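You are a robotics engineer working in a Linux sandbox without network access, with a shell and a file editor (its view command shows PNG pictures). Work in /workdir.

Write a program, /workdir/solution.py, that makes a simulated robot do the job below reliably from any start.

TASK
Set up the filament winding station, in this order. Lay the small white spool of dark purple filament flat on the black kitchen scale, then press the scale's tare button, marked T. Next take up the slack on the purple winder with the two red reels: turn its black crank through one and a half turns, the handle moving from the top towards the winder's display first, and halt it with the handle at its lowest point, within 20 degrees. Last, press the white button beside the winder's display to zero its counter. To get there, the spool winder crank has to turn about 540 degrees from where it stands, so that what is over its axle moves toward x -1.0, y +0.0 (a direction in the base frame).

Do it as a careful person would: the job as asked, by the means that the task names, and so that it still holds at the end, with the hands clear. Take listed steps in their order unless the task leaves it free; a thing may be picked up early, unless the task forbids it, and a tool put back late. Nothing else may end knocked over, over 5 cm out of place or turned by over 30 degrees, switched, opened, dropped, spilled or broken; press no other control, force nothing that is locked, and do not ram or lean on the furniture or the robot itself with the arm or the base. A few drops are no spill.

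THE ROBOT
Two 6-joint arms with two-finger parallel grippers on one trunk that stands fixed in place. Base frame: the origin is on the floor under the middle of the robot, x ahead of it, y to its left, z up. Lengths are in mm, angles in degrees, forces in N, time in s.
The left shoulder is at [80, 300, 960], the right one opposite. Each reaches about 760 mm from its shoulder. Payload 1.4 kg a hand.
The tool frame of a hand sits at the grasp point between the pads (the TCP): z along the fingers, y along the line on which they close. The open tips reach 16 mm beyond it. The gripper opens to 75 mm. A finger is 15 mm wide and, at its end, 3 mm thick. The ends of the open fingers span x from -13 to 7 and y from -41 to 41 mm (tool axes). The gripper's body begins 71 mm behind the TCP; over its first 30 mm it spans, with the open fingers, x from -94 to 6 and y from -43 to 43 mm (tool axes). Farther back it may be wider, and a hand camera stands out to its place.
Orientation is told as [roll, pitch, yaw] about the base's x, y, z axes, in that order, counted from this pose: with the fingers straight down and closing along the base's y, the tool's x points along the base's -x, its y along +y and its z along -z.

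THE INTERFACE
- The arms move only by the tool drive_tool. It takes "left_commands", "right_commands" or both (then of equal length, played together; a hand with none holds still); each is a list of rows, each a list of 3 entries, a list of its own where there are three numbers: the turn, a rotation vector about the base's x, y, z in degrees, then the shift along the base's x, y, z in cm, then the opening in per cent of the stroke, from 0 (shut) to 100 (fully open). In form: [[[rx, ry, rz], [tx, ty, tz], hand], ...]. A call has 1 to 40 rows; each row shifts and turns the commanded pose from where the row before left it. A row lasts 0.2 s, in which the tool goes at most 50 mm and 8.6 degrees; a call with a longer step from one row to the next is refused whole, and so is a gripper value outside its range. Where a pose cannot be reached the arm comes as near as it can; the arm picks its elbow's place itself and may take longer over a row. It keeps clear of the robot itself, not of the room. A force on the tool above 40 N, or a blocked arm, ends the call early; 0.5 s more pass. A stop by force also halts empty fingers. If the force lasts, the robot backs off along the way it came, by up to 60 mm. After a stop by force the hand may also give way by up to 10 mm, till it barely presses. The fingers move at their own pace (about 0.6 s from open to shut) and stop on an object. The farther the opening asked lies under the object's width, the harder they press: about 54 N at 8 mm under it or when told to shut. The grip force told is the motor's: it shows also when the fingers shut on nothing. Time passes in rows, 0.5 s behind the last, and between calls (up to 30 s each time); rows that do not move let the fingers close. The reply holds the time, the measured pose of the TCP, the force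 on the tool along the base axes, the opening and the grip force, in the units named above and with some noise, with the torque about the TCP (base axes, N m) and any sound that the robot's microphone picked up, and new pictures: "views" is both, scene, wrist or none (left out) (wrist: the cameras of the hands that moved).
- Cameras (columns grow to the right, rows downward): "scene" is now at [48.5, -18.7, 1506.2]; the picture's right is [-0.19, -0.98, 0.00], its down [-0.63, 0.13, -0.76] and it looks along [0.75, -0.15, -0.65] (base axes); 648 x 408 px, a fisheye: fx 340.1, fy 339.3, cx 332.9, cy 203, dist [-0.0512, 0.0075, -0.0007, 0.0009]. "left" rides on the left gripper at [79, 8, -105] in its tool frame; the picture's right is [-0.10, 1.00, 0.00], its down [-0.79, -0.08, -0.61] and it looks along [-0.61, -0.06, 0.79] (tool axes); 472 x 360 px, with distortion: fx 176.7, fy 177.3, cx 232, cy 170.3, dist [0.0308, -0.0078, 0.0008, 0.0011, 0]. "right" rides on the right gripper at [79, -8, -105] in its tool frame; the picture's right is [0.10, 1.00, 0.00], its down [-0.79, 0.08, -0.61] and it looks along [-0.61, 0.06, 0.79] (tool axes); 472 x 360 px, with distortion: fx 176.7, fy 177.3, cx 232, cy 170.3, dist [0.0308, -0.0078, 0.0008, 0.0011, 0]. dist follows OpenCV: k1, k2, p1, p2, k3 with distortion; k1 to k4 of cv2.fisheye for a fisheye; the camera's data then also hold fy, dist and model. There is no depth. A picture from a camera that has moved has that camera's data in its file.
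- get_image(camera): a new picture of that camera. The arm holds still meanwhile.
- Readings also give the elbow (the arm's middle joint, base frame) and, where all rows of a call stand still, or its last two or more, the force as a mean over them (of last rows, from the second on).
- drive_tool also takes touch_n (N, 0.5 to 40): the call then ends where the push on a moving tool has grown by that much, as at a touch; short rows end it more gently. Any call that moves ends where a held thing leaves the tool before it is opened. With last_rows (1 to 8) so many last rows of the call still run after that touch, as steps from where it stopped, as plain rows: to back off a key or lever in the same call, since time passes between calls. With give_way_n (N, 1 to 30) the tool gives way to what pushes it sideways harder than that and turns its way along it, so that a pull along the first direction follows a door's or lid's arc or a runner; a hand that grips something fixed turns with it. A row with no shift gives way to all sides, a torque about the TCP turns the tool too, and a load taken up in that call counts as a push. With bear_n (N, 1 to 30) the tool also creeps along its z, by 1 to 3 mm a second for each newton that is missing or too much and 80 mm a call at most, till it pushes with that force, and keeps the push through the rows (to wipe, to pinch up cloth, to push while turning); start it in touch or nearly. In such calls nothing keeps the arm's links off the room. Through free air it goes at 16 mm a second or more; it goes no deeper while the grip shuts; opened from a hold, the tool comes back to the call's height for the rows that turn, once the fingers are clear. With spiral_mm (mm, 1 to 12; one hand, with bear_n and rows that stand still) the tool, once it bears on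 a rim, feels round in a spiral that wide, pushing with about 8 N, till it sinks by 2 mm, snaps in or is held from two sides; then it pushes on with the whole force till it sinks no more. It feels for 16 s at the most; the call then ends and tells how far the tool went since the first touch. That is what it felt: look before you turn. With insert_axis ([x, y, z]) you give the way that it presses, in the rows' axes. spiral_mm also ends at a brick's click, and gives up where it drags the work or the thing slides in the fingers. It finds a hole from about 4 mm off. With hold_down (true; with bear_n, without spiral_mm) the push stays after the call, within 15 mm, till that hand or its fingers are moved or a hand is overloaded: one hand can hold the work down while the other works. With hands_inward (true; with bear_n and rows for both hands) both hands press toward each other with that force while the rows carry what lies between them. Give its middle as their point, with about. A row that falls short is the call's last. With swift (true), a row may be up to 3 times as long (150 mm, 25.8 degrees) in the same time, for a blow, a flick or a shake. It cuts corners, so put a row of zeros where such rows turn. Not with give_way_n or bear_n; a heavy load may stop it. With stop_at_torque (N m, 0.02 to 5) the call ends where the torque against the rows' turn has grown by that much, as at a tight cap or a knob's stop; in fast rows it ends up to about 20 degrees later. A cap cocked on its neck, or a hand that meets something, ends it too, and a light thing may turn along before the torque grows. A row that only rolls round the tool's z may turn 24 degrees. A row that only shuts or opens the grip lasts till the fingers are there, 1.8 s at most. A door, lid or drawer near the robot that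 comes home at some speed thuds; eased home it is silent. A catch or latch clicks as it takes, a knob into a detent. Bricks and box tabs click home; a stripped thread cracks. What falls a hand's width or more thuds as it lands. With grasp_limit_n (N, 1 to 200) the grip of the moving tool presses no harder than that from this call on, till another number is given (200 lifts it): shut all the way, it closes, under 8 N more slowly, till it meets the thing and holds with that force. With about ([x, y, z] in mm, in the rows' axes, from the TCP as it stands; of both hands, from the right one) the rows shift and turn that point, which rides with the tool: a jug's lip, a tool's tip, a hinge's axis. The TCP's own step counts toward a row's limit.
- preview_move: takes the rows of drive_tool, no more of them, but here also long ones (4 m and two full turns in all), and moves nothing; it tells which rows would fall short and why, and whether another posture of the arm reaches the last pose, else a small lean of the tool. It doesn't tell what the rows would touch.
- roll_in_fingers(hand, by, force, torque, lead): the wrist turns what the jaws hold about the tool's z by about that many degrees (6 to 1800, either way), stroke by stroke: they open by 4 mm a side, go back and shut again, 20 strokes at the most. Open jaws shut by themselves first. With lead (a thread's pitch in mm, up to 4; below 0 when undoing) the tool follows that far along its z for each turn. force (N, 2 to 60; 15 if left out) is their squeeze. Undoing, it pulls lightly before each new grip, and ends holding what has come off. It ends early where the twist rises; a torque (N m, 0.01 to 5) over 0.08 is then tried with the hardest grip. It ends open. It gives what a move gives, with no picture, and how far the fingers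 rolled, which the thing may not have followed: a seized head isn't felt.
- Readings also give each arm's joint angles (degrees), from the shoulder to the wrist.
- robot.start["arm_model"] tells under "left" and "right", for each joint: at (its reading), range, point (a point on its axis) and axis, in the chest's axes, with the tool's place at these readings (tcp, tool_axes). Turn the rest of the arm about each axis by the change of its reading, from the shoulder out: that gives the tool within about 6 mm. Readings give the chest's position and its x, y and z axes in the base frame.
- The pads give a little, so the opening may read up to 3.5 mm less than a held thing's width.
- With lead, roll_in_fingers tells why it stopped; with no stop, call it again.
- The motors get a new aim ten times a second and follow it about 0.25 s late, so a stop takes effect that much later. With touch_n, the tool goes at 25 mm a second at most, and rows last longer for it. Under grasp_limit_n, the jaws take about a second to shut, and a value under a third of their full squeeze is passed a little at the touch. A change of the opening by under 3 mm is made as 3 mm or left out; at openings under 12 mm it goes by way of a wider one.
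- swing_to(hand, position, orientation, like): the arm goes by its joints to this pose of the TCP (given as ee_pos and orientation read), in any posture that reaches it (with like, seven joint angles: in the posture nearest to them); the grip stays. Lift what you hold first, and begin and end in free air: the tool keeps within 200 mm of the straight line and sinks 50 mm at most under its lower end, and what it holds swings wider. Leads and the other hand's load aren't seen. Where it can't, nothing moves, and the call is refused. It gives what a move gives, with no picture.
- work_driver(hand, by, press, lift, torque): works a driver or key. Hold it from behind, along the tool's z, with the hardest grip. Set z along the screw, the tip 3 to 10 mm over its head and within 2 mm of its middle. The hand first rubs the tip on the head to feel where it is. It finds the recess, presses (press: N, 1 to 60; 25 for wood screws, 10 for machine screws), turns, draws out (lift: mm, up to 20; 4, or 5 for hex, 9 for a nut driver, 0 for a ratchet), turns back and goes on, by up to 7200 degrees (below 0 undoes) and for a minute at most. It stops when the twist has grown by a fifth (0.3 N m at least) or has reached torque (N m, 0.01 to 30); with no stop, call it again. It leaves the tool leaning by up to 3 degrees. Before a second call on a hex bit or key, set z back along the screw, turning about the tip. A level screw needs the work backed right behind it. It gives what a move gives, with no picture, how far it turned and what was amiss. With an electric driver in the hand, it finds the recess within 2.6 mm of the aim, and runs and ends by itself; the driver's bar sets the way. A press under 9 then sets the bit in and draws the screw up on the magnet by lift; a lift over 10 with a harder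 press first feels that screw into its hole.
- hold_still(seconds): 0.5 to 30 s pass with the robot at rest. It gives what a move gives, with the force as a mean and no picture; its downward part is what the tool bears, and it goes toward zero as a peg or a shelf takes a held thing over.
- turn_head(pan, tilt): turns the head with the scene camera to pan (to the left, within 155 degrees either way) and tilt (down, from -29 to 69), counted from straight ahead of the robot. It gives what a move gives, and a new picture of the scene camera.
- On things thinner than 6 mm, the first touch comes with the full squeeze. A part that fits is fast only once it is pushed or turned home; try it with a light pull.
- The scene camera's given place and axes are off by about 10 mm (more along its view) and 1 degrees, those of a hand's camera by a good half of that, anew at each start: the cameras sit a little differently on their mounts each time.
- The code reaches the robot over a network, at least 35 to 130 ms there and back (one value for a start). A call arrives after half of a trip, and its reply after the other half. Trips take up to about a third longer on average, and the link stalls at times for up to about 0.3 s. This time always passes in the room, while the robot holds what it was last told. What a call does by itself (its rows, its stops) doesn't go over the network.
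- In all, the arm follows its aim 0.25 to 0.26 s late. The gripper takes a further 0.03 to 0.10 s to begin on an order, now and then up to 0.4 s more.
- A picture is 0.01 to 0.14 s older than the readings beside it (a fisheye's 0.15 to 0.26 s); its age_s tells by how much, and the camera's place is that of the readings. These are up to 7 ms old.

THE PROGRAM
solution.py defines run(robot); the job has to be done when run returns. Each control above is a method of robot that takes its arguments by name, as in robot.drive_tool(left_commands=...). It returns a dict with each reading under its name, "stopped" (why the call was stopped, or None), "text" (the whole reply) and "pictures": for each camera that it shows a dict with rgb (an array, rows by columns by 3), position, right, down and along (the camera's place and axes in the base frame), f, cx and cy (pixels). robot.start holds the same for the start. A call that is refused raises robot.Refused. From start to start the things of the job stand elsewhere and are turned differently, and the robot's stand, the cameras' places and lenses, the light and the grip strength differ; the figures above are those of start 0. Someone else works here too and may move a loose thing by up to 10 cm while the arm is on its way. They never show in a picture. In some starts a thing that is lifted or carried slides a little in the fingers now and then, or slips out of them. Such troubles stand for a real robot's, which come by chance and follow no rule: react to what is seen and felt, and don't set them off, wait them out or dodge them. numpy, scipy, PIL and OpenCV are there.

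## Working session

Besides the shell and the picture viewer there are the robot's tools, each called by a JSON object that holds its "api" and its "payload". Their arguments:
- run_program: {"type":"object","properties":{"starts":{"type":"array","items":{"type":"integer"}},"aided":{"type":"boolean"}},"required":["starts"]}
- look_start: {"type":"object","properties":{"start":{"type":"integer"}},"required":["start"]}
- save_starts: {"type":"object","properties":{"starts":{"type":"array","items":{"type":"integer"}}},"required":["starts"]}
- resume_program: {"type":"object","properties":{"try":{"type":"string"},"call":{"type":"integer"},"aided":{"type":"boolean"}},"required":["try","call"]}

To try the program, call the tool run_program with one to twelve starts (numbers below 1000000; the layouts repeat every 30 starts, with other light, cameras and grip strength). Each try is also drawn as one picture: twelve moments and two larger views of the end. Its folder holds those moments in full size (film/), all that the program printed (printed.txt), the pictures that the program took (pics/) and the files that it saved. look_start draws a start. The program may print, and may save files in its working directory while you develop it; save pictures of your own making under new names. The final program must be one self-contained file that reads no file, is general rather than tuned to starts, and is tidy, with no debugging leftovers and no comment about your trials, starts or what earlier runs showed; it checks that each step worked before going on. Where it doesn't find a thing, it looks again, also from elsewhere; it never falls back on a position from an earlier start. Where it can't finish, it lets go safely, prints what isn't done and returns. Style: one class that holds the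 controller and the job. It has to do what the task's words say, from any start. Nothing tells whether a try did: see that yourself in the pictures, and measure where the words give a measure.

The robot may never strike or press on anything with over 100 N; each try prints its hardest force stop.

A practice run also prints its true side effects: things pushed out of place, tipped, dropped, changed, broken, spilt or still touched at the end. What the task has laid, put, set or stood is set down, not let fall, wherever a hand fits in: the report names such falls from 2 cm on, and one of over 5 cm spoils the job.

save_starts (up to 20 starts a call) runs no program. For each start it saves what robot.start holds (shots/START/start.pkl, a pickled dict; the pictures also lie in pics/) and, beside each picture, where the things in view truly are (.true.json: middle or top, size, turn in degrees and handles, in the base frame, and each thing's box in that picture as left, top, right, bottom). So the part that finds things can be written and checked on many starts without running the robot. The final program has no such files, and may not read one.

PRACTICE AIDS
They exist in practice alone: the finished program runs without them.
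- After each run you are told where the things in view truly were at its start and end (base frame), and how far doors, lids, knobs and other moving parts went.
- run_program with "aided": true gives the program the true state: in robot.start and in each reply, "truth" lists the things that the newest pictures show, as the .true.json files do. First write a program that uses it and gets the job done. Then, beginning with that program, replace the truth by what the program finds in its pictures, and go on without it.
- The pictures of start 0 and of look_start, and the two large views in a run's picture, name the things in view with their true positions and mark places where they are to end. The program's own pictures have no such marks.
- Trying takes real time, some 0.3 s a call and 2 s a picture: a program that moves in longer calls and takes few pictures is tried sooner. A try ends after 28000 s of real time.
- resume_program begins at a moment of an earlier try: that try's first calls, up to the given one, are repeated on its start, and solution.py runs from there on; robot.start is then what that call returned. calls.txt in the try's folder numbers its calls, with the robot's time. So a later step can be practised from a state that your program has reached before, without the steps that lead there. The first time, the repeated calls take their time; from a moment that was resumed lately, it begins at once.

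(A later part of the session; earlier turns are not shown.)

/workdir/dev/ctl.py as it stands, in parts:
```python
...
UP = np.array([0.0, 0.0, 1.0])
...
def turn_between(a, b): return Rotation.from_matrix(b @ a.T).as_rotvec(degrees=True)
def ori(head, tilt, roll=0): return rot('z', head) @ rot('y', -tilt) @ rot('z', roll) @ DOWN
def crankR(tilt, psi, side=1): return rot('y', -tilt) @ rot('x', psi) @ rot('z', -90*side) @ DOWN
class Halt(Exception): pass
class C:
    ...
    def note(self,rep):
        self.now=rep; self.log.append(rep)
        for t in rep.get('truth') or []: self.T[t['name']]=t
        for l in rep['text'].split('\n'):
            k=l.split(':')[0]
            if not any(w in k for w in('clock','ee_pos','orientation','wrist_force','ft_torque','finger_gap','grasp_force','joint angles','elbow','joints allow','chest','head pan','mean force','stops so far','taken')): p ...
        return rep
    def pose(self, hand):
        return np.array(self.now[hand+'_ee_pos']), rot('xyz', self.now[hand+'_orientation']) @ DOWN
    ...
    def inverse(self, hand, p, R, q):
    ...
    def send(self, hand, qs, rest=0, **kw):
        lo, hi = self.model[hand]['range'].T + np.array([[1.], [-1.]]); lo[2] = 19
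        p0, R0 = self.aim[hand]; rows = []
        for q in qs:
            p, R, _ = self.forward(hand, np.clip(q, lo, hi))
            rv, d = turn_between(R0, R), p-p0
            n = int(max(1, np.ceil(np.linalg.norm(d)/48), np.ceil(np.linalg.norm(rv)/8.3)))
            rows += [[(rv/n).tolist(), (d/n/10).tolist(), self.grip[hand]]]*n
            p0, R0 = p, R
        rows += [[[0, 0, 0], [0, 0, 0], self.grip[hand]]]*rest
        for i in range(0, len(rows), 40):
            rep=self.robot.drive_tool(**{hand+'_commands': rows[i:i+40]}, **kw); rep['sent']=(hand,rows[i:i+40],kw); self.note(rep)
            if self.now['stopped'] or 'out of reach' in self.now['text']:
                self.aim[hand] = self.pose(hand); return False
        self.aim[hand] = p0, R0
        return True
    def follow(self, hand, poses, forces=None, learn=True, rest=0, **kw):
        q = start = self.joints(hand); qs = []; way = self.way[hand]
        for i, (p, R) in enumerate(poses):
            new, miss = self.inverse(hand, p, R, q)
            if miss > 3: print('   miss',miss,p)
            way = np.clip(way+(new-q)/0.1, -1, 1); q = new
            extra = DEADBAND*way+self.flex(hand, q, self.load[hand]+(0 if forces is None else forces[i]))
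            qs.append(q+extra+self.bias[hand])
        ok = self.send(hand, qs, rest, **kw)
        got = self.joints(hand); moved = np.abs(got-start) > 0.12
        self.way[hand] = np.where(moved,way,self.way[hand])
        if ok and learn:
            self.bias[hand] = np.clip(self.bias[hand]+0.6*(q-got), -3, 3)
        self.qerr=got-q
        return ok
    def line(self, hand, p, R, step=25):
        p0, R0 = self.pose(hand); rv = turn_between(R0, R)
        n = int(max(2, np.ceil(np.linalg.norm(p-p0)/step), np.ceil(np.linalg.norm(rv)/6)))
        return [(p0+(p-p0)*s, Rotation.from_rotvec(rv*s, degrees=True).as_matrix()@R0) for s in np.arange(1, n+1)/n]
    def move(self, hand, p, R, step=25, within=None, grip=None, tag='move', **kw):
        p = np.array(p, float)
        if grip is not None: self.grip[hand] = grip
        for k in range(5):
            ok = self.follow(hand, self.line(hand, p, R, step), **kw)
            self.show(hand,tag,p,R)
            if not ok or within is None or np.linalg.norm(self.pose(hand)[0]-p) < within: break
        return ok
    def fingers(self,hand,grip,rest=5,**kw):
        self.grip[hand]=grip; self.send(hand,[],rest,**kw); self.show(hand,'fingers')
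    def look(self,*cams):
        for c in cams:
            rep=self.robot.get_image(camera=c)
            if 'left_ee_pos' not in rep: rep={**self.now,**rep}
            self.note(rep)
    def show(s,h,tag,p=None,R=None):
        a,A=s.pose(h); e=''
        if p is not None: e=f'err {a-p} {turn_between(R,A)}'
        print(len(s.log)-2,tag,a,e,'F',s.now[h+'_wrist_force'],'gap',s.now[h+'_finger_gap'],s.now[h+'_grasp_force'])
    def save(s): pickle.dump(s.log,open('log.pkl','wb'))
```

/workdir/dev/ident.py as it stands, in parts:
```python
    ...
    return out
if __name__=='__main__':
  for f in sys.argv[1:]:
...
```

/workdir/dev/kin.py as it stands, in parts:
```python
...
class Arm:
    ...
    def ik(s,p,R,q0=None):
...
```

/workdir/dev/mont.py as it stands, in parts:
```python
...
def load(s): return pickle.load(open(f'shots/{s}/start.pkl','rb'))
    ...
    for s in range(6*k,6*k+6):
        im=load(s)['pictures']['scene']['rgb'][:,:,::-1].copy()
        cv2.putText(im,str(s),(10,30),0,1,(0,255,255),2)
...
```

```bash
cd /workdir; python3 - <<'E'
s=open('dev/ctl.py').read()
s=s.replace("if miss > 3: print('   miss',miss,p)","if miss > 6: raise Halt(f'out of reach {p} {miss}')")
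s=s.replace("        for t in rep.get('truth') or []: self.T[t['name']]=t","""        for t in rep.get('truth') or []:
            o=self.T.get(t['name'])
            if o and 'foot_top_z' in t and np.linalg.norm(np.subtract(o['centre'],t['centre']))>4 and self.now['left_grasp_force']<5: print('   MOVED',t['name'],o['centre'],t['centre'],t['yaw'],t['tilt'],'hand',self.now['left_ee_pos'],self.now['clock'])
            self.T[t['name']]=t""")
s=s.replace("    def look(self,*cams):","    def look(self,tag,*cams):").replace("            self.note(rep)\n    def show","            rep['tag']=tag; self.note(rep); rep['T']=dict(self.T)\n    def show")
s+='''    def tilt_for(self,hand,p,head,least):
        q=np.array([0,40,60,40,90,0.])
        for tilt in range(least,85):
            q,miss=self.inverse(hand,p,ori(head,tilt),q)
            if miss<1 and q[2]>29 and q[3]<84: return tilt
        raise Halt('reach')
'''
open('dev/ctl.py','w').write(s)
E
cat > solution.py <<'E'
import sys; sys.path.insert(0,'/workdir/dev')
from ctl import *
def run(robot):
    x=C(robot)
    try: job(x,x.T)
    finally: x.save()
def press(x,H,b,R,name,tag):
    tip=np.array([6,0,16]); T=x.T
    x.move(H,b+[0,0,75]-R@tip,R,grip=100); x.look(tag+'open',H)
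    x.fingers(H,0,4); x.look(tag+'1',H)
    x.move(H,b+[0,0,35]-R@tip,R,within=2); x.look(tag+'2',H)
    x.move(H,b+[0,0,12]-R@tip,R,within=1.5,step=6); x.look(tag+'3',H)
    for f in (0,2,4,6,8):
        x.follow(H,[(b-R@tip,R)]*2,[-UP*f]*2,learn=False); x.show(H,f'press {f}',b-R@tip,R); x.look(tag+f'f{f}',H); print(T[name]['now'])
    x.follow(H,[(b-R@tip,R)]*2,[-UP*4,-UP*0],learn=False)
    x.move(H,b+[0,0,50]-R@tip,R); x.look(tag+'after',H)
def job(x,T):
    L,H='left','right'
    for h,s in((L,1),(H,-1)):
        x.move(h,(390,300*s,975),ori(0,0)); x.move(h,(320,500*s,985),ori(37*s,5))
    rep=x.robot.turn_head(pan=0,tilt=45); rep['tag']='scene0'; x.note(rep); rep['T']=dict(T)
    x.move(L,(470,300,1010),ori(0,35))
    def spool(): return np.array(T['part-used spool']['centre'])+[0,47,12]
    pan=np.array(T['kitchen scale pan']['top'])
    for k,d in enumerate(([-40,0,110],[-12,0,45])):
        g=spool(); tilt=max(x.tilt_for(L,g+[0,0,30],0,38),x.tilt_for(L,pan+[0,47,55],0,38)); R=ori(0,tilt)
        x.move(L,g+d,R,within=3 if k else None); x.look(f'spool{k}',L,'scene')
    g=spool(); x.move(L,g+[0,0,28],R,within=2); x.look('spool2',L)
    x.move(L,g,R,step=7,within=2.5); x.look('spool3',L)
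    x.fingers(L,0); x.load[L]=UP*3.1
    g=x.pose(L)[0]
    x.move(L,g+[0,0,38],R,step=8,within=4); x.look('held',L,'scene'); print(T['part-used spool'])
    pan=np.array(T['kitchen scale pan']['top']); t=np.array([pan[0],pan[1]+47,g[2]+18])
    x.move(L,(g+t)/2+[0,0,29],R,step=15); x.look('held1',L,'scene')
    x.move(L,t+[0,0,20],R,step=15,within=4); x.look('held2',L,'scene'); print(T['part-used spool'])
    x.follow(L,x.line(L,t,R,5),learn=False); x.load[L]=UP*0
    x.follow(L,[(t-UP*2,R)]*3,[UP*2,UP*1,UP*0],learn=False); x.show(L,'down'); x.look('down',L)
    x.fingers(L,100)
    x.move(L,t+[0,0,40],R,step=8); x.look('placed',L)
    x.move(L,t+[-70,0,100],R); x.look('placed2',L,'scene')
    b=np.array(T['kitchen scale pan']['top'])+[-104,-55,3]
    press(x,L,b,ori(0,32),'kitchen scale tare button','T')
    x.move(L,(450,330,1010),ori(0,30)); x.move(L,(320,500,985),ori(37,5)); x.look('scene1','scene')
    piv=np.array(T['spool winder crank']['pivot']); c=piv+[0,-48,0]
    x.move(H,(450,c[1]-100,1030),ori(0,35))
    tilt=lambda ph:76-15*np.sin(np.radians(ph))+8*np.cos(np.radians(ph))
    at=lambda a:70*np.array([-np.sin(np.radians(a)),0,np.cos(np.radians(a))])
    D=6; PSI=22
    def held():
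        p,R=x.pose(H); return p-R[:,2]*D
    R=crankR(65,PSI); hd=c+at(0)
    x.move(H,hd-R[:,2]*90,R); x.look('crank0',H,'scene')
    x.move(H,hd-R[:,2]*45,R,within=2); x.look('crank1',H)
    x.move(H,hd+R[:,2]*D,R,step=12,within=2)
    phi=0;F=1.5
    for k in range(20):
        span=min(38,540-phi); t0=tilt(phi+span/2)-span/2; R=crankR(t0,PSI)
        if k:
            R0=x.pose(H)[1]; rv=turn_between(R0,R)
            x.follow(H,[(c+at(phi)+Q[:,2]*D,Q) for Q in [Rotation.from_rotvec(rv*s,degrees=True).as_matrix()@R0 for s in np.arange(1,8)/7]])
        x.fingers(H,0,3,grasp_limit_n=200)
        t=T['spool winder crank']; d=held()-c; a=np.degrees(np.arctan2(-d[0],d[2])); 
        print('  regrip phi %.0f true %.0f'%(a,t['now']),'h-t',held()-t['handles'][0],x.now['right_finger_gap'])
        poses=[];forces=[]
        for a in np.linspace(0,span,7)[1:]:
            R=crankR(t0+a,PSI); poses.append((c+at(phi+a)+R[:,2]*D,R)); forces.append(F*at(phi+a+90)/70)
        x.follow(H,poses,forces,learn=False); goal=phi+span
        d=held()-c; a=np.degrees(np.arctan2(-d[0],d[2])); phi+=(a-phi+180)%360-180
        F=np.clip(F+0.06*(goal-phi),0,6); t=T['spool winder crank']
        print('goal %.0f phi %.0f true %.0f F %.1f r %.1f'%(goal,phi,t['now'],F,np.hypot(d[0],d[2])),'h-t',held()-t['handles'][0],x.now['right_wrist_force'],x.now['right_finger_gap'])
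        x.grip[H]=65; x.follow(H,[x.pose(H)]*2,learn=False)
        if phi>535: break
    R=x.pose(H)[1]
    x.move(H,x.pose(H)[0]-R[:,2]*70+[0,0,10],R,grip=100); x.look('crank2',H,'scene')
    x.move(H,(piv[0]-170,piv[1]-150,1010),ori(0,45)); x.look('crank3',H,'scene')
    press(x,H,piv+[-148,25,-86],ori(0,42),'spool winder zero button','Z')
    x.move(H,(piv[0]-220,piv[1]-100,1010),ori(0,35)); x.move(H,(320,-500,985),ori(-37,5)); x.look('scene2','scene')
E
```

```text
(no output)
```

{"api": "run_program", "payload": {"starts": [4,1], "aided": true}}

```text
start 4: the program crashed; ended at 36 s after 32 calls; force stops 0; side effects: none; picture: runs/009_start4/film.png
truly, at the start (base frame, mm): part-used spool middle [624.0, 91.0, 881.0], turned 77.0 degrees; kitchen scale pan top [688.0, 300.0, 878.0], turned -90.0 degrees; spool winder crank middle [700.0, -86.0, 993.0], turned to 0.0 degrees (shut 0.0, open 360.0); spool winder zero button middle [552.0, -125.0, 900.0], slid to -0.0 (shut 0.0, open 3.0); kitchen scale middle [670.0, 300.0, 869.0], turned -90.0 degrees; model turret middle [600.0, 630.0, 883.0], turned 0.0 degrees; drying bench third drawer middle [730.0, 446.0, 733.0], slid to 0.0 (shut 0.0, open 330.0); printed knob middle [700.0, 630.0, 874.0], turned 0.0 degrees
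truly, at the end (base frame, mm): part-used spool middle [690.0, 300.0, 899.0], turned 82.0 degrees; spool winder crank middle [700.0, -86.0, 993.0], turned to 0.0 degrees (shut 0.0, open 360.0); kitchen scale middle [670.0, 300.0, 869.0], turned -90.0 degrees; drying bench third drawer middle [730.0, 446.0, 733.0], slid to 0.0 (shut 0.0, open 330.0); right spare dry box middle [870.0, 480.0, 986.0], turned -90.0 degrees; turntable scanner table middle [945.0, 295.0, 897.0], turned to -0.0 degrees (shut 0.0, open 360.0); turntable scanner middle [935.0, 263.0, 977.0], turned -90.0 degrees; right spare dry box lid middle [869.0, 480.0, 1122.0], turned to -0.0 degrees (shut 0.0, open 115.0); left spare dry box middle [870.0, 600.0, 986.0], turned -90.0 degrees; drying bench fourth drawer middle [730.0, 19.0, 733.0], slid to 0.0 (shut 0.0, open 330.0); left spare dry box lid middle [869.0, 600.0, 1122.0], turned to -0.0 degrees (shut 0.0, open 115.0); load bracket middle [665.0, 720.0, 882.0], turned -70.0 degrees; dark gel tin middle [590.0, 745.0, 870.0], turned -80.0 degrees; turntable scanner cord middle [1080.0, 169.0, 887.0]; lab oven heat dial middle [744.0, 770.0, 990.0], turned to 0.0 degrees (shut 0.0, open 180.0)
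truly, parts that move: spool winder crank turns from 0 (shut) to 360 (open) degrees: 0 at the start, 0 to 0 on the way, 0 at the end; spool winder zero button slides from 0 (shut) to 3 (open) mm: -0 at the start, -0 to -0 on the way, -0 at the end; drying bench third drawer slides from 0 (shut) to 330 (open) mm: 0 at the start, 0 to 0 on the way, 0 at the end; turntable scanner start button slides from 0 (shut) to 3 (open) mm: -0 at the start, -0 to -0 on the way, -0 at the end; drying bench fourth drawer slides from 0 (shut) to 330 (open) mm: 0 at the start, 0 to 0 on the way, 0 at the end; turntable scanner table turns from 0 (shut) to 360 (open) degrees: -0 at the start, -0 to -0 on the way, -0 at the end; spool winder feed reel turns from 0 (shut) to 360 (open) degrees: 0 at the start, 0 to 0 on the way, 0 at the end; kitchen scale tare button slides from 0 (shut) to 2 (open) mm: -0 at the start, -0 to -0 on the way, -0 at the end
 0.2] F [-6.2, 5.6, -4.5] gap 75.1 0.1
   MOVED dark gel tin [590.0, 745.0, 870.0] [590.0, 840.0, 870.0] -86.0 0 hand [320.4, 500.9, 983.5] 9.2
6 move [ 470.2  300.1 1011.5] err [0.2 0.1 1.5] [0.2 0.2 0.2] F [-8.3, 1.2, -4.2] gap 75.1 0.0
7 move [ 581.5  136.8 1003.6] err [-2.5 -1.2  0.6] [-0.2 -0.1  0.2] F [-6.7, 3.4, -2.3] gap 75.1 0.1
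10 move [611.3 138.1 937.5] err [-0.7  0.1 -0.5] [ 0.   0.2 -0.2] F [-4.9, 0.4, 1.2] gap 75.1 0.0
13 move [624.9 139.  923.6] err [0.9 1.  2.6] [ 0.1 -0.  -0. ] F [-13.7, 5.1, -2.6] gap 75.1 0.1
14 move [624.6 137.8 921.4] err [ 0.6 -0.2  0.4] [-0.  -0.2 -0.1] F [3.2, -1.2, 1.3] gap 75.1 0.0
16 move [623.8 137.8 891.6] err [-0.2 -0.2 -1.4] [-0.1  0.1 -0.4] F [1.3, -0.3, 1.7] gap 75.1 0.0
18 fingers [624.8 136.3 891.9]  F [-0.3, 0.2, 2.1] gap 52.0 58.5
19 move [624.6 139.2 928.5] err [-0.2  2.9 -1.4] [0.6 0.2 0.3] F [-8.6, 2.5, -7.5] gap 50.2 47.6
{'name': 'part-used spool', 'centre': [627.0, 98.0, 914.0], 'size': [140.0, 140.0, 42.0], 'yaw': 80.0, 'tilt': 3, 'foot_top_z': [887.0, 940.0]}
22 move [656.1 244.  931.2] err [-0.3  2.3  1.3] [ 0.6 -0.1  0.3] F [-10.6, 0.3, -4.6] gap 50.2 47.9
25 move [689.2 349.  933.3] err [1.2 2.  3.4] [ 0.5 -0.7  0.1] F [-5.1, -0.9, -2.5] gap 50.2 47.4
26 move [690.  346.4 933.2] err [ 2.  -0.6  3.3] [ 0.1 -0.5 -0.2] F [0.5, 0.3, -1.8] gap 50.2 47.1
{'name': 'part-used spool', 'centre': [692.0, 302.0, 920.0], 'size': [140.0, 140.0, 42.0], 'yaw': 79.0, 'tilt': 3, 'foot_top_z': [893.0, 946.0]}
30 down [689.1 345.8 914. ]  F [11.4, 1.4, 7.2] gap 50.2 47.6
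   MOVED part-used spool [691.0, 301.0, 903.0] [690.0, 300.0, 899.0] 82.0 0 hand [688.6, 345.5, 914.9] 36.2
32 fingers [688.6 345.5 914.9]  F [0.2, 0.2, 0.2] gap 75.1 0.0
Traceback (most recent call last):
  File "solution.py", line 5, in run
    try: job(x,x.T)
         ~~~^^^^^^^
  File "solution.py", line 39, in job
    x.move(L,t+[0,0,40],R,step=8); x.look('placed',L)
    ~~~~~~^^^^^^^^^^^^^^^^^^^^^^^
  File "/workdir/dev/ctl.py", line 101, in move
    ok = self.follow(hand, self.line(hand, p, R, step), **kw)
  File "/workdir/dev/ctl.py", line 82, in follow
    if miss > 6: raise Halt(f'out of reach {p} {miss}')
                 ^^^^^^^^^^^^^^^^^^^^^^^^^^^^^^^^^^^^^^
ctl.Halt: out of reach [688.  347.  949.9] 27.48557949791777

start 1: the program ran to its end; ended at 200 s after 176 calls; force stops 0; side effects: none; picture: runs/009_start1/film.png
truly, at the start (base frame, mm): part-used spool middle [677.0, -9.0, 881.0], turned -140.0 degrees; kitchen scale pan top [638.0, 200.0, 878.0], turned -90.0 degrees; spool winder crank middle [650.0, -186.0, 993.0], turned to 0.0 degrees (shut 0.0, open 360.0); spool winder zero button middle [502.0, -225.0, 900.0], slid to -0.0 (shut 0.0, open 3.0); kitchen scale middle [620.0, 200.0, 869.0], turned -90.0 degrees; model turret middle [550.0, 530.0, 883.0], turned 0.0 degrees; drying bench third drawer middle [680.0, 346.0, 733.0], slid to 0.0 (shut 0.0, open 330.0); printed knob middle [650.0, 530.0, 874.0], turned 0.0 degrees; drying bench fourth drawer middle [680.0, -81.0, 733.0], slid to 0.0 (shut 0.0, open 330.0); load bracket middle [615.0, 620.0, 882.0], turned -70.0 degrees; right spare dry box middle [820.0, 380.0, 986.0], turned -90.0 degrees
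truly, at the end (base frame, mm): part-used spool middle [635.0, 198.0, 899.0], turned -143.0 degrees; kitchen scale tare button middle [534.0, 145.0, 879.0], slid to -0.0 (shut 0.0, open 2.0); spool winder crank middle [650.0, -186.0, 987.0], turned to 546.2 degrees (shut 0.0, open 360.0); model turret middle [550.0, 530.0, 883.0], turned 0.0 degrees; dark gel tin middle [540.0, 645.0, 870.0], turned -80.0 degrees; load bracket middle [615.0, 620.0, 882.0], turned -70.0 degrees; dark gel tin middle [540.0, 740.0, 870.0], turned -86.0 degrees; printed knob middle [650.0, 530.0, 874.0], turned 0.0 degrees; load bracket middle [615.0, 700.0, 882.0], turned -90.0 degrees; lab oven heat dial middle [694.0, 670.0, 990.0], turned to 0.0 degrees (shut 0.0, open 180.0); lab oven start button middle [700.0, 670.0, 920.0], slid to -0.0 (shut 0.0, open 3.0); kitchen scale middle [620.0, 200.0, 869.0], turned -90.0 degrees
truly, parts that move: spool winder crank turns from 0 (shut) to 360 (open) degrees: 0 at the start, 0 to 546.2 on the way, 546.2 at the end; spool winder zero button slides from 0 (shut) to 3 (open) mm: -0 at the start, -0 to 3 on the way, -0 at the end; drying bench third drawer slides from 0 (shut) to 330 (open) mm: 0 at the start, 0 to 0 on the way, 0 at the end; drying bench fourth drawer slides from 0 (shut) to 330 (open) mm: 0 at the start, 0 to 0 on the way, 0 at the end; lab oven heat dial turns from 0 (shut) to 180 (open) degrees: 0 at the start, 0 to 0 on the way, 0 at the end; lab oven start button slides from 0 (shut) to 3 (open) mm: -0 at the start, -0 to -0 on the way, -0 at the end; right spare dry box lid turns from 0 (shut) to 115 (open) degrees: -0 at the start, -0 to -0 on the way, -0 at the end; turntable scanner start button slides from 0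 (shut) to 3 (open) mm: -0 at the start, -0 to -0 on the way, -0 at the end
3.2   4.6] [-5.5, -0.1, 5.7] 23.7
128 fingers [ 633.8 -295.4 1069.8]  F [0.5, -0.5, 2.8] gap 23.3 54.9
  regrip phi 14 true 369 h-t [-9.8 -2.7 13.9] 23.3
goal 419 phi 412 true 407 F 1.9 r 87.0 h-t [-17.7  -2.8   5.4] [-8.2, -0.8, 7.8] 22.9
132 fingers [ 601.1 -296.6 1030.8]  F [-4.3, 0.7, 0.9] gap 22.6 55.2
  regrip phi 50 true 414 h-t [ 3.1 -3.8  3.7] 22.6
goal 450 phi 447 true 453 F 2.0 r 71.1 h-t [-1.  -3.7  6.5] [-4.4, 0.3, 4.9] 22.6
136 fingers [ 584.4 -294.7  989. ]  F [-4.4, 1.8, -0.4] gap 23.3 55.1
  regrip phi 87 true 452 h-t [ 0.8 -2.   6.3] 23.3
goal 485 phi 483 true 491 F 2.1 r 68.9 h-t [-4.6 -3.   8.2] [-1.1, -1.4, 5.0] 23.3
140 fingers [ 597.9 -295.8  950.3]  F [-4.6, 0.7, -0.4] gap 24.1 55.0
  regrip phi 122 true 490 h-t [-1.8 -3.   9.5] 24.1
goal 521 phi 519 true 529 F 2.3 r 63.5 h-t [-8.3 -2.7  9.5] [-5.3, -0.5, 6.0] 24.1
144 fingers [ 636.8 -295.8  928.3]  F [3.5, -0.1, 0.2] gap 23.3 55.3
  regrip phi 163 true 527 h-t [-2.8 -3.1  9.4] 23.3
goal 540 phi 542 true 546 F 2.1 r 60.3 h-t [-5.8 -2.9  9.7] [-1.8, -0.5, 3.9] 23.3
147 move [ 594.1 -321.7  952.1] err [ 0.3 -0.2 -2. ] [0.4 0.6 0.1] F [5.6, -0.8, -2.5] gap 75.1 0.1
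150 move [ 478.  -400.6 1009.6] err [-2.  -0.6 -0.4] [-0.1  0.3  0.2] F [5.0, -1.7, 1.9] gap 75.1 0.0
153 move [ 496.  -224.6  996.6] err [0.2 0.4 1.7] [-0.1 -0.5  0.2] F [-4.6, -1.2, -1.7] gap 75.1 0.0
155 fingers [ 496.3 -224.4  996.8]  F [-2.0, -1.5, -0.1] gap 0.0 39.7
157 move [ 495.4 -224.5  954.7] err [-0.4  0.5 -0.2] [-0.1  0.2 -0.1] F [-1.1, -0.9, 3.1] gap 0.0 39.1
159 move [ 495.8 -225.3  931. ] err [ 0.  -0.3 -0.9] [-0.1  0.3 -0.2] F [-0.4, 0.2, 1.6] gap 0.0 39.6
   >> heard: click
161 press 0 [ 496.4 -223.   922.8] err [0.6 2.  2.9] [ 0.4 -0.2  0.3] F [0.1, -0.2, 3.5] gap 0.0 39.1
1.4
   >> heard: click
163 press 2 [ 496.4 -224.4  920.8] err [0.6 0.6 0.9] [ 0.3 -0.4  0.2] F [1.3, 1.3, 5.4] gap 0.0 39.9
3.0
165 press 4 [ 496.1 -223.1  920.5] err [0.3 1.9 0.6] [0.1 0.2 0.3] F [-1.8, -0.8, 3.8] gap 0.0 39.6
3.0
167 press 6 [ 495.9 -224.4  920.1] err [0.1 0.6 0.2] [ 0.3 -0.3  0.3] F [2.7, 0.7, 4.5] gap 0.0 39.4
3.0
169 press 8 [ 495.6 -224.5  919.2] err [-0.2  0.5 -0.7] [0.2 0.2 0.2] F [-2.7, 0.2, 6.8] gap 0.0 40.0
3.0
172 move [ 496.6 -223.9  972.5] err [0.8 1.1 2.6] [ 0.2 -0.5  0.1] F [-0.4, 0.2, -2.9] gap 0.0 39.1
174 move [ 431.7 -349.6 1011.2] err [1.7 0.4 1.2] [ 0.4 -0.6  0.2] F [-3.0, 1.8, -3.6] gap 0.0 39.2
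175 move [ 318.5 -500.7  985.2] err [-1.5 -0.7  0.2] [ 0.   0.7 -0. ] F [-5.6, 4.8, -3.3] gap 0.0 39.0
```

```bash
cd /workdir; grep -v 'fingers \[' runs/009_start1/printed.txt | sed -n 7,64p | cut -c1-125 | grep -v regrip; cat > dev/lg.py <<'E'
import pickle,cv2,numpy as np,sys
def load(run): return pickle.load(open(f'/workdir/runs/{run}/log.pkl','rb'))
def shots(log):
    return {(r['tag'],c):(r,p) for r in log if 'tag' in r for c,p in r['pictures'].items()}
def tile(ims,cols,out,sc=1):
    ims=[cv2.resize(i,None,fx=sc,fy=sc,interpolation=cv2.INTER_CUBIC if sc>1 else cv2.INTER_AREA) for i in ims]
    H=max(i.shape[0] for i in ims);W=max(i.shape[1] for i in ims)
    M=np.zeros((-(-len(ims)//cols)*H,cols*W,3),np.uint8)
    for k,i in enumerate(ims): M[k//cols*H:k//cols*H+i.shape[0],k%cols*W:k%cols*W+i.shape[1]]=i
    cv2.imwrite('/workdir/v/'+out,M[:,:,::-1])
def up(p,tag=''):
    im=p['rgb'].copy() if p['model']=='fisheye' else p['rgb'][::-1,::-1].copy()
    cv2.putText(im,tag,(4,14),0,0.5,(255,255,0),1); return im
if __name__=='__main__':
    S=shots(load(sys.argv[1])); tile([up(S[tuple(a.split(':'))][1],a) for a in sys.argv[4:]],int(sys.argv[2]),'a.png',float(sys.argv[3]))
E
python3 dev/lg.py 009_start1 4 0.8 spool0:left spool1:left spool3:left held:left held1:left placed2:left Topen:left T2:left Tf8:left Tafter:left Z1:right Zafter:right
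```

```text
6 move [ 469.5  299.  1009.3] err [-0.5 -1.  -0.7] [-0.1  0.1 -0.2] F [-6.0, 0.5, -3.2] gap 75.1 0.1
7 move [ 636.3   39.3 1005.6] err [-0.7  1.3  2.6] [ 0.   0.1 -0.1] F [-3.2, 3.4, -0.5] gap 75.1 0.0
10 move [667.2  38.6 941.8] err [2.2 0.6 3.8] [ 0.1 -0.7 -0. ] F [-8.5, 3.6, -0.1] gap 75.1 0.1
11 move [661.6  38.6 928. ] err [ -3.4   0.6 -10. ] [ 0.4  1.4 -0.1] F [-1.2, 0.9, -0.3] gap 75.1 0.0
12 move [667.4  38.2 941.6] err [2.4 0.2 3.6] [-0.2 -0.7  0.3] F [-9.8, 6.3, -3.5] gap 75.1 0.1
13 move [662.5  40.  934.1] err [-2.5  2.  -3.9] [ 0.6  0.6 -0.1] F [-1.2, 1.4, 0.0] gap 75.1 0.1
14 move [665.1  38.9 939.6] err [0.1 0.9 1.6] [-0.2 -0.1  0.3] F [-14.0, 7.2, -2.3] gap 75.1 0.0
17 move [675.7  36.5 923.6] err [-1.3 -1.5  2.6] [-0.4 -0.1 -0.2] F [-9.0, 4.5, -1.3] gap 75.1 0.0
18 move [677.9  38.3 923. ] err [0.9 0.3 2. ] [ 0.2 -0.1  0.1] F [-8.8, 5.3, 0.0] gap 75.1 0.2
19 move [677.3  38.2 914.5] err [ 0.3  0.2 -6.5] [ 0.2  0.1 -0.1] F [8.8, -4.9, 0.7] gap 75.1 0.1
20 move [676.9  37.9 919.8] err [-0.1 -0.1 -1.2] [ 0.1  0.1 -0. ] F [2.7, -1.2, -0.9] gap 75.1 0.0
22 move [678.2  36.8 899.8] err [ 1.2 -1.2  6.8] [-0.5 -0.5 -0.1] F [9.7, -4.4, 0.8] gap 75.1 0.3
23 move [681.   36.5 895.8] err [ 4.  -1.5  2.8] [-0.9 -1.4  0.3] F [6.2, -2.9, 2.2] gap 75.1 0.0
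24 move [677.4  37.6 897.4] err [ 0.4 -0.4  4.4] [ 0.1 -0.  -0. ] F [-5.6, 3.0, -0.1] gap 75.1 0.0
25 move [678.9  38.4 897. ] err [1.9 0.4 4. ] [-0.3 -0.6  0.1] F [3.6, -1.7, 0.3] gap 75.1 0.0
26 move [679.3  36.7 895.1] err [ 2.3 -1.3  2.1] [-0.3 -1.   0.2] F [-6.2, 3.4, 1.4] gap 75.1 0.0
29 move [670.8  41.9 918.4] err [ -7.5   5.2 -14.9] [ 2.2  2.8 -0.3] F [4.2, -2.7, -2.0] gap 50.7 52.9
30 move [674.1  38.7 918.9] err [ -4.2   2.  -14.4] [ 1.   1.7 -0.1] F [12.1, -6.0, -3.7] gap 50.7 52.1
31 move [671.2  40.8 914.6] err [ -7.1   4.1 -18.7] [ 1.4  2.9 -0. ] F [-8.7, 3.9, -3.1] gap 50.7 52.2
32 move [673.4  38.5 908.3] err [ -4.9   1.8 -25. ] [1.2 2.6 0.3] F [7.2, -4.0, -3.0] gap 50.7 52.0
33 move [671.5  40.1 924.2] err [-6.8  3.4 -9.1] [ 1.3  2.3 -0.4] F [-1.1, 0.5, -2.8] gap 50.7 52.6
{'name': 'part-used spool', 'centre': [665.0, -8.0, 905.0], 'size': [140.0, 140.0, 42.0], 'yaw': -144.0, 'tilt': 4, 'foot_top
36 move [664.9 141.1 934.4] err [ 6.8 -0.8  1.1] [ 0.1 -0.6 -0. ] F [10.5, -2.9, -3.6] gap 50.7 52.0
39 move [641.7 246.8 936.5] err [ 3.7 -0.2  3.2] [ 0.3 -0.5  0. ] F [10.4, -1.4, -3.2] gap 50.7 51.8
40 move [641.  246.3 936.2] err [ 3.  -0.7  2.9] [-0.2 -0.6 -0. ] F [10.7, -1.7, -2.9] gap 50.7 51.8
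41 move [636.9 246.9 931.4] err [-1.1 -0.1 -1.9] [-0.1  0.5  0.1] F [6.0, -0.3, -2.7] gap 50.7 51.6
{'name': 'part-used spool', 'centre': [632.0, 200.0, 914.0], 'size': [140.0, 140.0, 42.0], 'yaw': -143.0, 'tilt': 2, 'foot_to
45 down [639.4 246.1 916.8]  F [2.6, -0.3, 3.0] gap 50.7 51.8
48 move [640.  245.5 956.8] err [ 2.  -1.5  3.5] [-0.5 -0.5  0.1] F [1.4, 0.5, -1.9] gap 74.7 0.1
50 move [ 568.6  245.2 1016.6] err [ 0.6 -1.8  3.3] [-0.6 -0.7 -0.2] F [5.8, 0.2, 1.5] gap 74.7 0.0
53 move [529.6 145.4 974. ] err [-1.  -0.6  1.3] [ 0.  -0.1  0. ] F [-8.7, 4.6, -4.2] gap 74.7 0.0
57 move [531.8 145.1 933.8] err [ 1.2 -0.9  1.1] [-0.2  0.  -0.3] F [1.2, -0.9, 2.1] gap 0.0 38.0
59 move [529.6 146.5 908.8] err [-1.   0.5 -0.9] [0.2 0.1 0.1] F [0.7, -0.7, 1.6] gap 0.0 38.5
61 press 0 [529.6 146.5 895.3] err [-1.   0.5 -2.4] [0.1 0.4 0.1] F [-1.1, 0.1, 0.0] gap 0.0 38.8
-0.0
63 press 2 [528.7 146.1 895.1] err [-1.9  0.1 -2.6] [0.2 0.5 0. ] F [1.9, -0.3, 0.4] gap 0.0 38.7
-0.0
65 press 4 [526.6 147.1 894. ] err [-4.   1.1 -3.7] [0.3 1.2 0.1] F [-2.6, 0.1, 1.0] gap 0.0 38.8
0.1
   >> heard: click
67 press 6 [525.7 147.3 892.7] err [-4.9  1.3 -5. ] [ 0.4  1.5 -0. ] F [-1.0, 0.7, 1.9] gap 0.0 38.3
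1.1
69 press 8 [525.5 148.  891.5] err [-5.1  2.  -6.2] [0.3 1.7 0. ] F [0.7, -0.3, 4.1] gap 0.0 37.8
2.0
72 move [530.6 145.9 946.8] err [-0.  -0.1 -0.9] [-0.   0.2  0.1] F [4.6, -2.3, -0.8] gap 0.0 38.5
74 move [ 448.2  329.9 1011. ] err [-1.8 -0.1  1. ] [ 0.3 -0.1  0.4] F [4.8, -0.3, 1.9] gap 0.0 38.4
75 move [319.5 501.2 985.7] err [-0.5  1.2  0.7] [-0.6 -0.1  0.5] F [-6.2, -5.2, -3.6] gap 0.0 38.6
77 move [ 447.9 -397.5 1028.5] err [-2.1  0.5 -1.5] [ 0.2  0.5 -0.1] F [2.6, -0.6, 1.0] gap 75.1 0.0
78 move [ 575.2 -331.8 1093.6] err [ 0.8 -0.1 -1.7] [-0.4  0.2 -0.1] F [3.5, -1.2, 0.6] gap 75.1 0.0
81 move [ 613.  -315.4 1080.7] err [ 0.8 -0.5  3.1] [ 0.1 -0.3  0. ] F [-9.5, 2.5, -2.6] gap 75.1 0.1
82 move [ 611.9 -315.1 1074.2] err [-0.3 -0.2 -3.4] [-0.   0.1 -0.3] F [3.8, -2.1, 1.6] gap 75.1 0.0
83 move [ 611.8 -314.3 1076.5] err [-0.4  0.6 -1.1] [0.1 0.3 0. ] F [-2.9, 0.7, -0.8] gap 75.1 0.0
85 move [ 654.8 -295.3 1062.5] err [-0.2  0.5  4.9] [-0.1 -0.7 -0.1] F [-8.8, 0.9, -0.9] gap 75.1 0.1
86 move [ 655.  -295.5 1060.4] err [-0.   0.3  2.8] [-0.2 -0.1  0.2] F [-5.4, 0.8, -0.6] gap 75.1 0.1
87 move [ 655.  -295.2 1056.6] err [-0.   0.6 -1. ] [0.1 0.  0.1] F [-0.2, -1.0, 1.1] gap 75.1 0.0
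goal 38 phi 30 true 33 F 2.0 r 79.1 h-t [-1.6 -4.9  9.5] [12.0, 0.1, 3.8] 22.2
```

View /workdir/v/a.png

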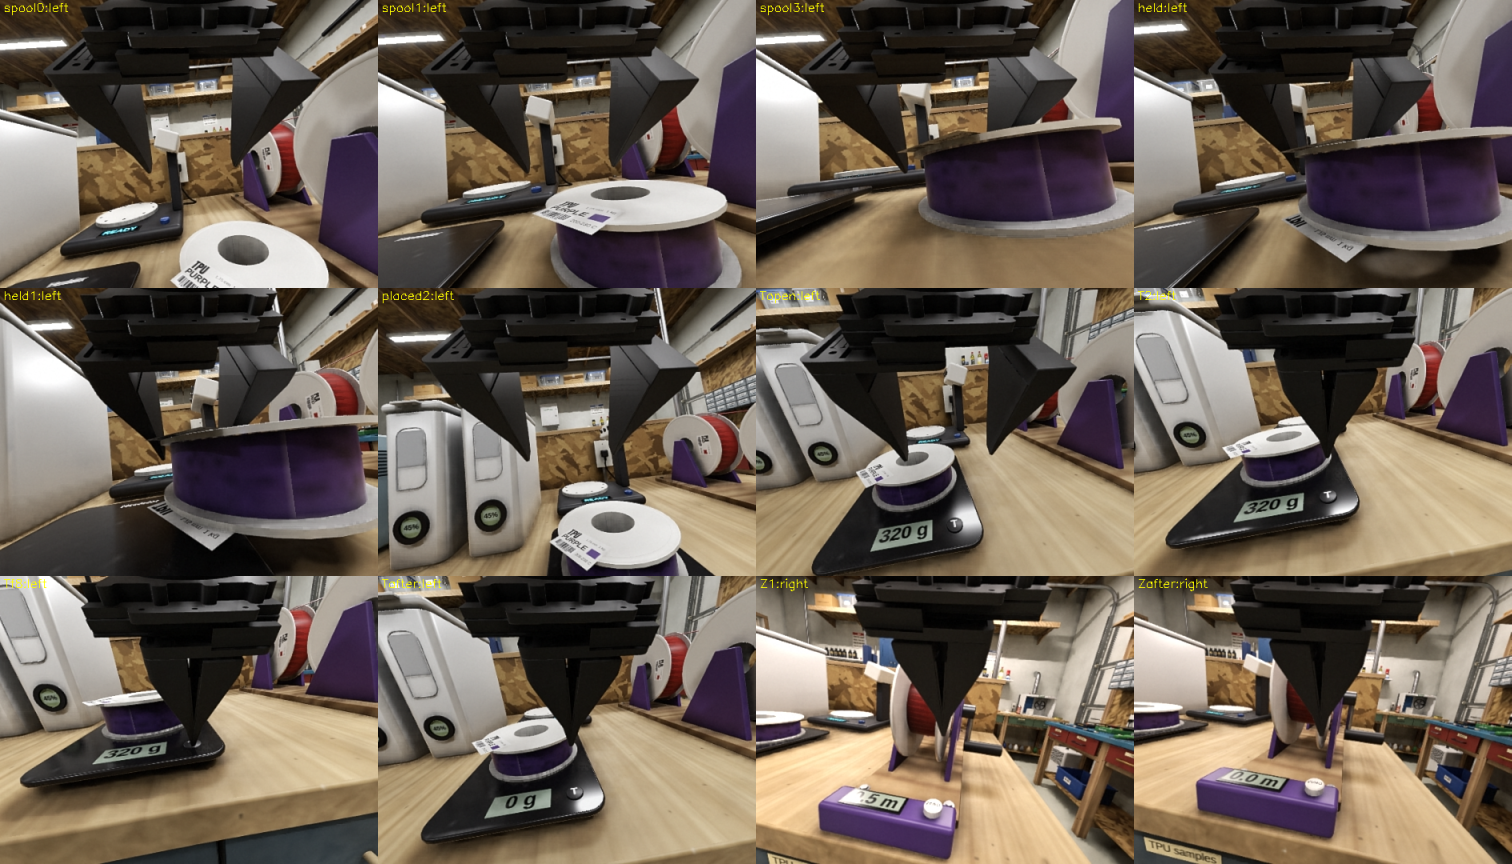

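```bash
cd /workdir; grep -E 'regrip|goal' runs/009_start1/printed.txt | head -20| cut -c1-95; cd dev; cat > reach4.py <<'E'
from kin import *
for c in [(677,-9),(659,-29),(679,35),(652,107),(533,72),(730,60),(760,0),(688,300),(638,200)]:
    c=np.array([*c,935. if c[1]<200 else 945]); h0=np.degrees(np.arctan2(c[1]-300,c[0]-60)); out=[]
    for roll in (90,105):
      for h in (h0-20,h0-10,h0,h0+10):
        for tilt in range(10,80):
            R=ori(h,tilt,roll); y=R[:,1]*[1,1,0]; y/=np.linalg.norm(y); q,e=L.ik(c+47*y,R,[0,40,60,40,90,90])
            if e<1 and q[2]>42 and q[3]<84 and abs(q[5])<115: break
        out.append(tilt)
    print(c,round(h0),out)
E
python3 reach4.py
```

```text
  regrip phi -3 true 0 h-t [ 3.6 -2.6  6.1] 22.2
goal 38 phi 30 true 33 F 2.0 r 79.1 h-t [-1.6 -4.9  9.5] [12.0, 0.1, 3.8] 22.2
  regrip phi 29 true 33 h-t [ 4.4 -2.7  4.5] 22.2
goal 68 phi 66 true 72 F 2.1 r 73.3 h-t [-0.1 -2.7  7.4] [-0.5, -1.3, 4.6] 22.2
  regrip phi 66 true 71 h-t [ 1.9 -4.2  4.9] 22.9
goal 104 phi 103 true 110 F 2.2 r 71.4 h-t [-3.6 -4.6  8. ] [-0.9, -1.2, 5.9] 22.9
  regrip phi 102 true 110 h-t [-1.5 -3.2  9.6] 23.7
goal 141 phi 139 true 149 F 2.3 r 67.5 h-t [-8.3 -3.6  9.1] [-3.9, -0.1, 4.1] 23.7
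  regrip phi 139 true 149 h-t [-5.  -2.5 12.2] 23.3
goal 177 phi 177 true 187 F 2.3 r 59.6 h-t [-12.5  -2.    9.5] [-9.7, -0.2, 3.1] 22.9
  regrip phi -179 true 186 h-t [-5.5 -3.5 11.4] 23.7
goal 215 phi 223 true 225 F 1.8 r 55.1 h-t [-11.3  -3.    9.9] [-14.3, 2.6, 4.2] 23.3
  regrip phi -133 true 219 h-t [ 6.3 -3.7  6.7] 22.2
goal 261 phi 267 true 257 F 1.4 r 68.5 h-t [ 0.4 -3.2 13. ] [-11.7, 1.4, 1.8] 21.8
  regrip phi -95 true 257 h-t [ 2.2 -2.9  9.8] 22.6
goal 305 phi 305 true 294 F 1.4 r 72.5 h-t [-4.5 -5.4 12.5] [3.6, -1.6, -2.2] 22.6
  regrip phi -56 true 294 h-t [-5.8 -2.3 11.8] 23.3
goal 343 phi 344 true 332 F 1.4 r 72.9 h-t [-12.3  -3.1   7.9] [3.2, 0.4, 4.4] 23.3
  regrip phi -15 true 331 h-t [-14.2  -2.5  15. ] 24.1
goal 382 phi 381 true 366 F 1.4 r 80.0 h-t [-20.8  -3.2   4.6] [-5.5, -0.1, 5.7] 23.7
[677.  -9. 935.] -27 [49, 43, 39, 38, 44, 40, 37, 36]
[659. -29. 935.] -29 [47, 41, 38, 36, 43, 38, 35, 35]
[679.  35. 935.] -23 [44, 39, 36, 34, 40, 36, 33, 32]
[652. 107. 935.] -18 [32, 27, 24, 23, 27, 24, 22, 21]
[533.  72. 935.] -26 [10, 10, 10, 10, 10, 10, 10, 10]
[730.  60. 935.] -20 [56, 49, 45, 43, 51, 45, 43, 42]
[760.   0. 935.] -23 [77, 65, 59, 57, 70, 62, 58, 58]
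[688 300 945] 0 [34, 29, 26, 25, 30, 26, 24, 23]
[638 200 945] -10 [24, 20, 17, 16, 20, 17, 15, 14]
```

```bash
cd /workdir/dev; cat > vis.py <<'E'
import numpy as np,cv2
from scipy.spatial.transform import Rotation
from scipy.ndimage import map_coordinates
def project(pic, points):
    d = np.asarray(points, float) - pic['position']
    x, y, z = d @ pic['right'], d @ pic['down'], d @ pic['along']
    k = pic['dist']
    if pic['model'] == 'fisheye':
        r = np.hypot(x, y) + 1e-9
        t = np.arctan2(r, z)
        s = t*(1+k[0]*t**2+k[1]*t**4+k[2]*t**6+k[3]*t**8)/r
        u, v = x*s, y*s
    else:
        z = np.maximum(z, np.hypot(x, y)/2+1e-9)
        x, y = x/z, y/z; r2 = x*x+y*y
        s = 1+k[0]*r2+k[1]*r2**2+k[4]*r2**3
        u = x*s+2*k[2]*x*y+k[3]*(r2+2*x*x); v = y*s+k[2]*(r2+2*y*y)+2*k[3]*x*y
    return np.stack([pic['f']*u+pic['cx'], pic['fy']*v+pic['cy']], -1)
def ray(pic, uv):
    K=np.array([[pic['f'],0,pic['cx']],[0,pic['fy'],pic['cy']],[0,0,1]]); uv=np.array(uv,float).reshape(-1,1,2)
    n=(cv2.fisheye.undistortPoints if pic['model']=='fisheye' else cv2.undistortPoints)(uv,K,np.array(pic['dist'],float)).reshape(-1,2)
    d=n[:,:1]*pic['right']+n[:,1:]*pic['down']+pic['along']; return d/np.linalg.norm(d,axis=1)[:,None]
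def plan(pic,origin,R,xs,ys,img=None):
    X,Y=np.meshgrid(xs,ys,indexing='ij'); uv=project(pic,origin+X[...,None]*R[:,0]+Y[...,None]*R[:,1]).astype(np.float32)
    return cv2.remap(pic['rgb'] if img is None else img,uv[...,0],uv[...,1],cv2.INTER_LINEAR)
E
python3 - <<'E'
from vis import *; from lg import *; from ctl import rot,DOWN
ims=[]
for s in (0,1,2,5,8,13,25,29):
    d=pickle.load(open(f'../shots/{s}/start.pkl','rb')); p=d['pictures']['right']; R=rot('xyz',d['right_orientation'])@DOWN; t=np.array(d['right_ee_pos'])
    print(s,p['f'],p['cx'],p['cy'],(R.T@(p['position']-t)).round(1),(R.T@p['along']).round(3),d['pictures']['scene']['f'],d['pictures']['scene']['position'])
    im=cv2.resize(p['rgb'][100:260,130:330],None,fx=2,fy=2,interpolation=cv2.INTER_CUBIC)
    for q in [(x,y,z) for y in(37.5,-37.5) for x,z in((7,16),(-13,16),(0,0))]:
        u=(project(p,t+R@q)+.5-[130,100])*2-.5; cv2.circle(im,tuple(np.round(u).astype(int)),2,(255,0,0) if q[0]==7 else (0,255,0),-1)
    ims.append(im)
tile(ims,4,'a.png')
E
```

```text
0 176.7 232.0 170.3 [  80.3   -7.8 -104.4] [-0.6  0.1  0.8] 340.1 [  48.5  -18.7 1506.2]
1 176.7 232.0 170.3 [  78.8   -6.9 -104.7] [-0.6  0.1  0.8] 340.1 [  44.4  -29.8 1503.8]
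2 176.7 232.0 170.3 [  78.7   -8.9 -104.6] [-0.6  0.1  0.8] 340.1 [  57.3  -14.6 1526.9]
5 176.7 232.0 170.3 [  78.7   -8.7 -104.7] [-0.6  0.1  0.8] 340.1 [  49.2   29.4 1513.1]
8 176.7 232.0 170.3 [  78.2   -7.  -104.5] [-0.6  0.1  0.8] 340.1 [  41.9  -24.9 1497.4]
13 176.7 232.0 170.3 [  78.8   -8.7 -104.4] [-0.6  0.1  0.8] 340.1 [  52.5   22.8 1517.1]
25 176.7 232.0 170.3 [  79.1   -9.  -104.6] [-0.6  0.1  0.8] 340.1 [  47.    17.6 1503. ]
29 176.7 232.0 170.3 [  80.    -6.9 -104.3] [-0.6  0.1  0.8] 340.1 [  58.3    0.6 1527.1]
```

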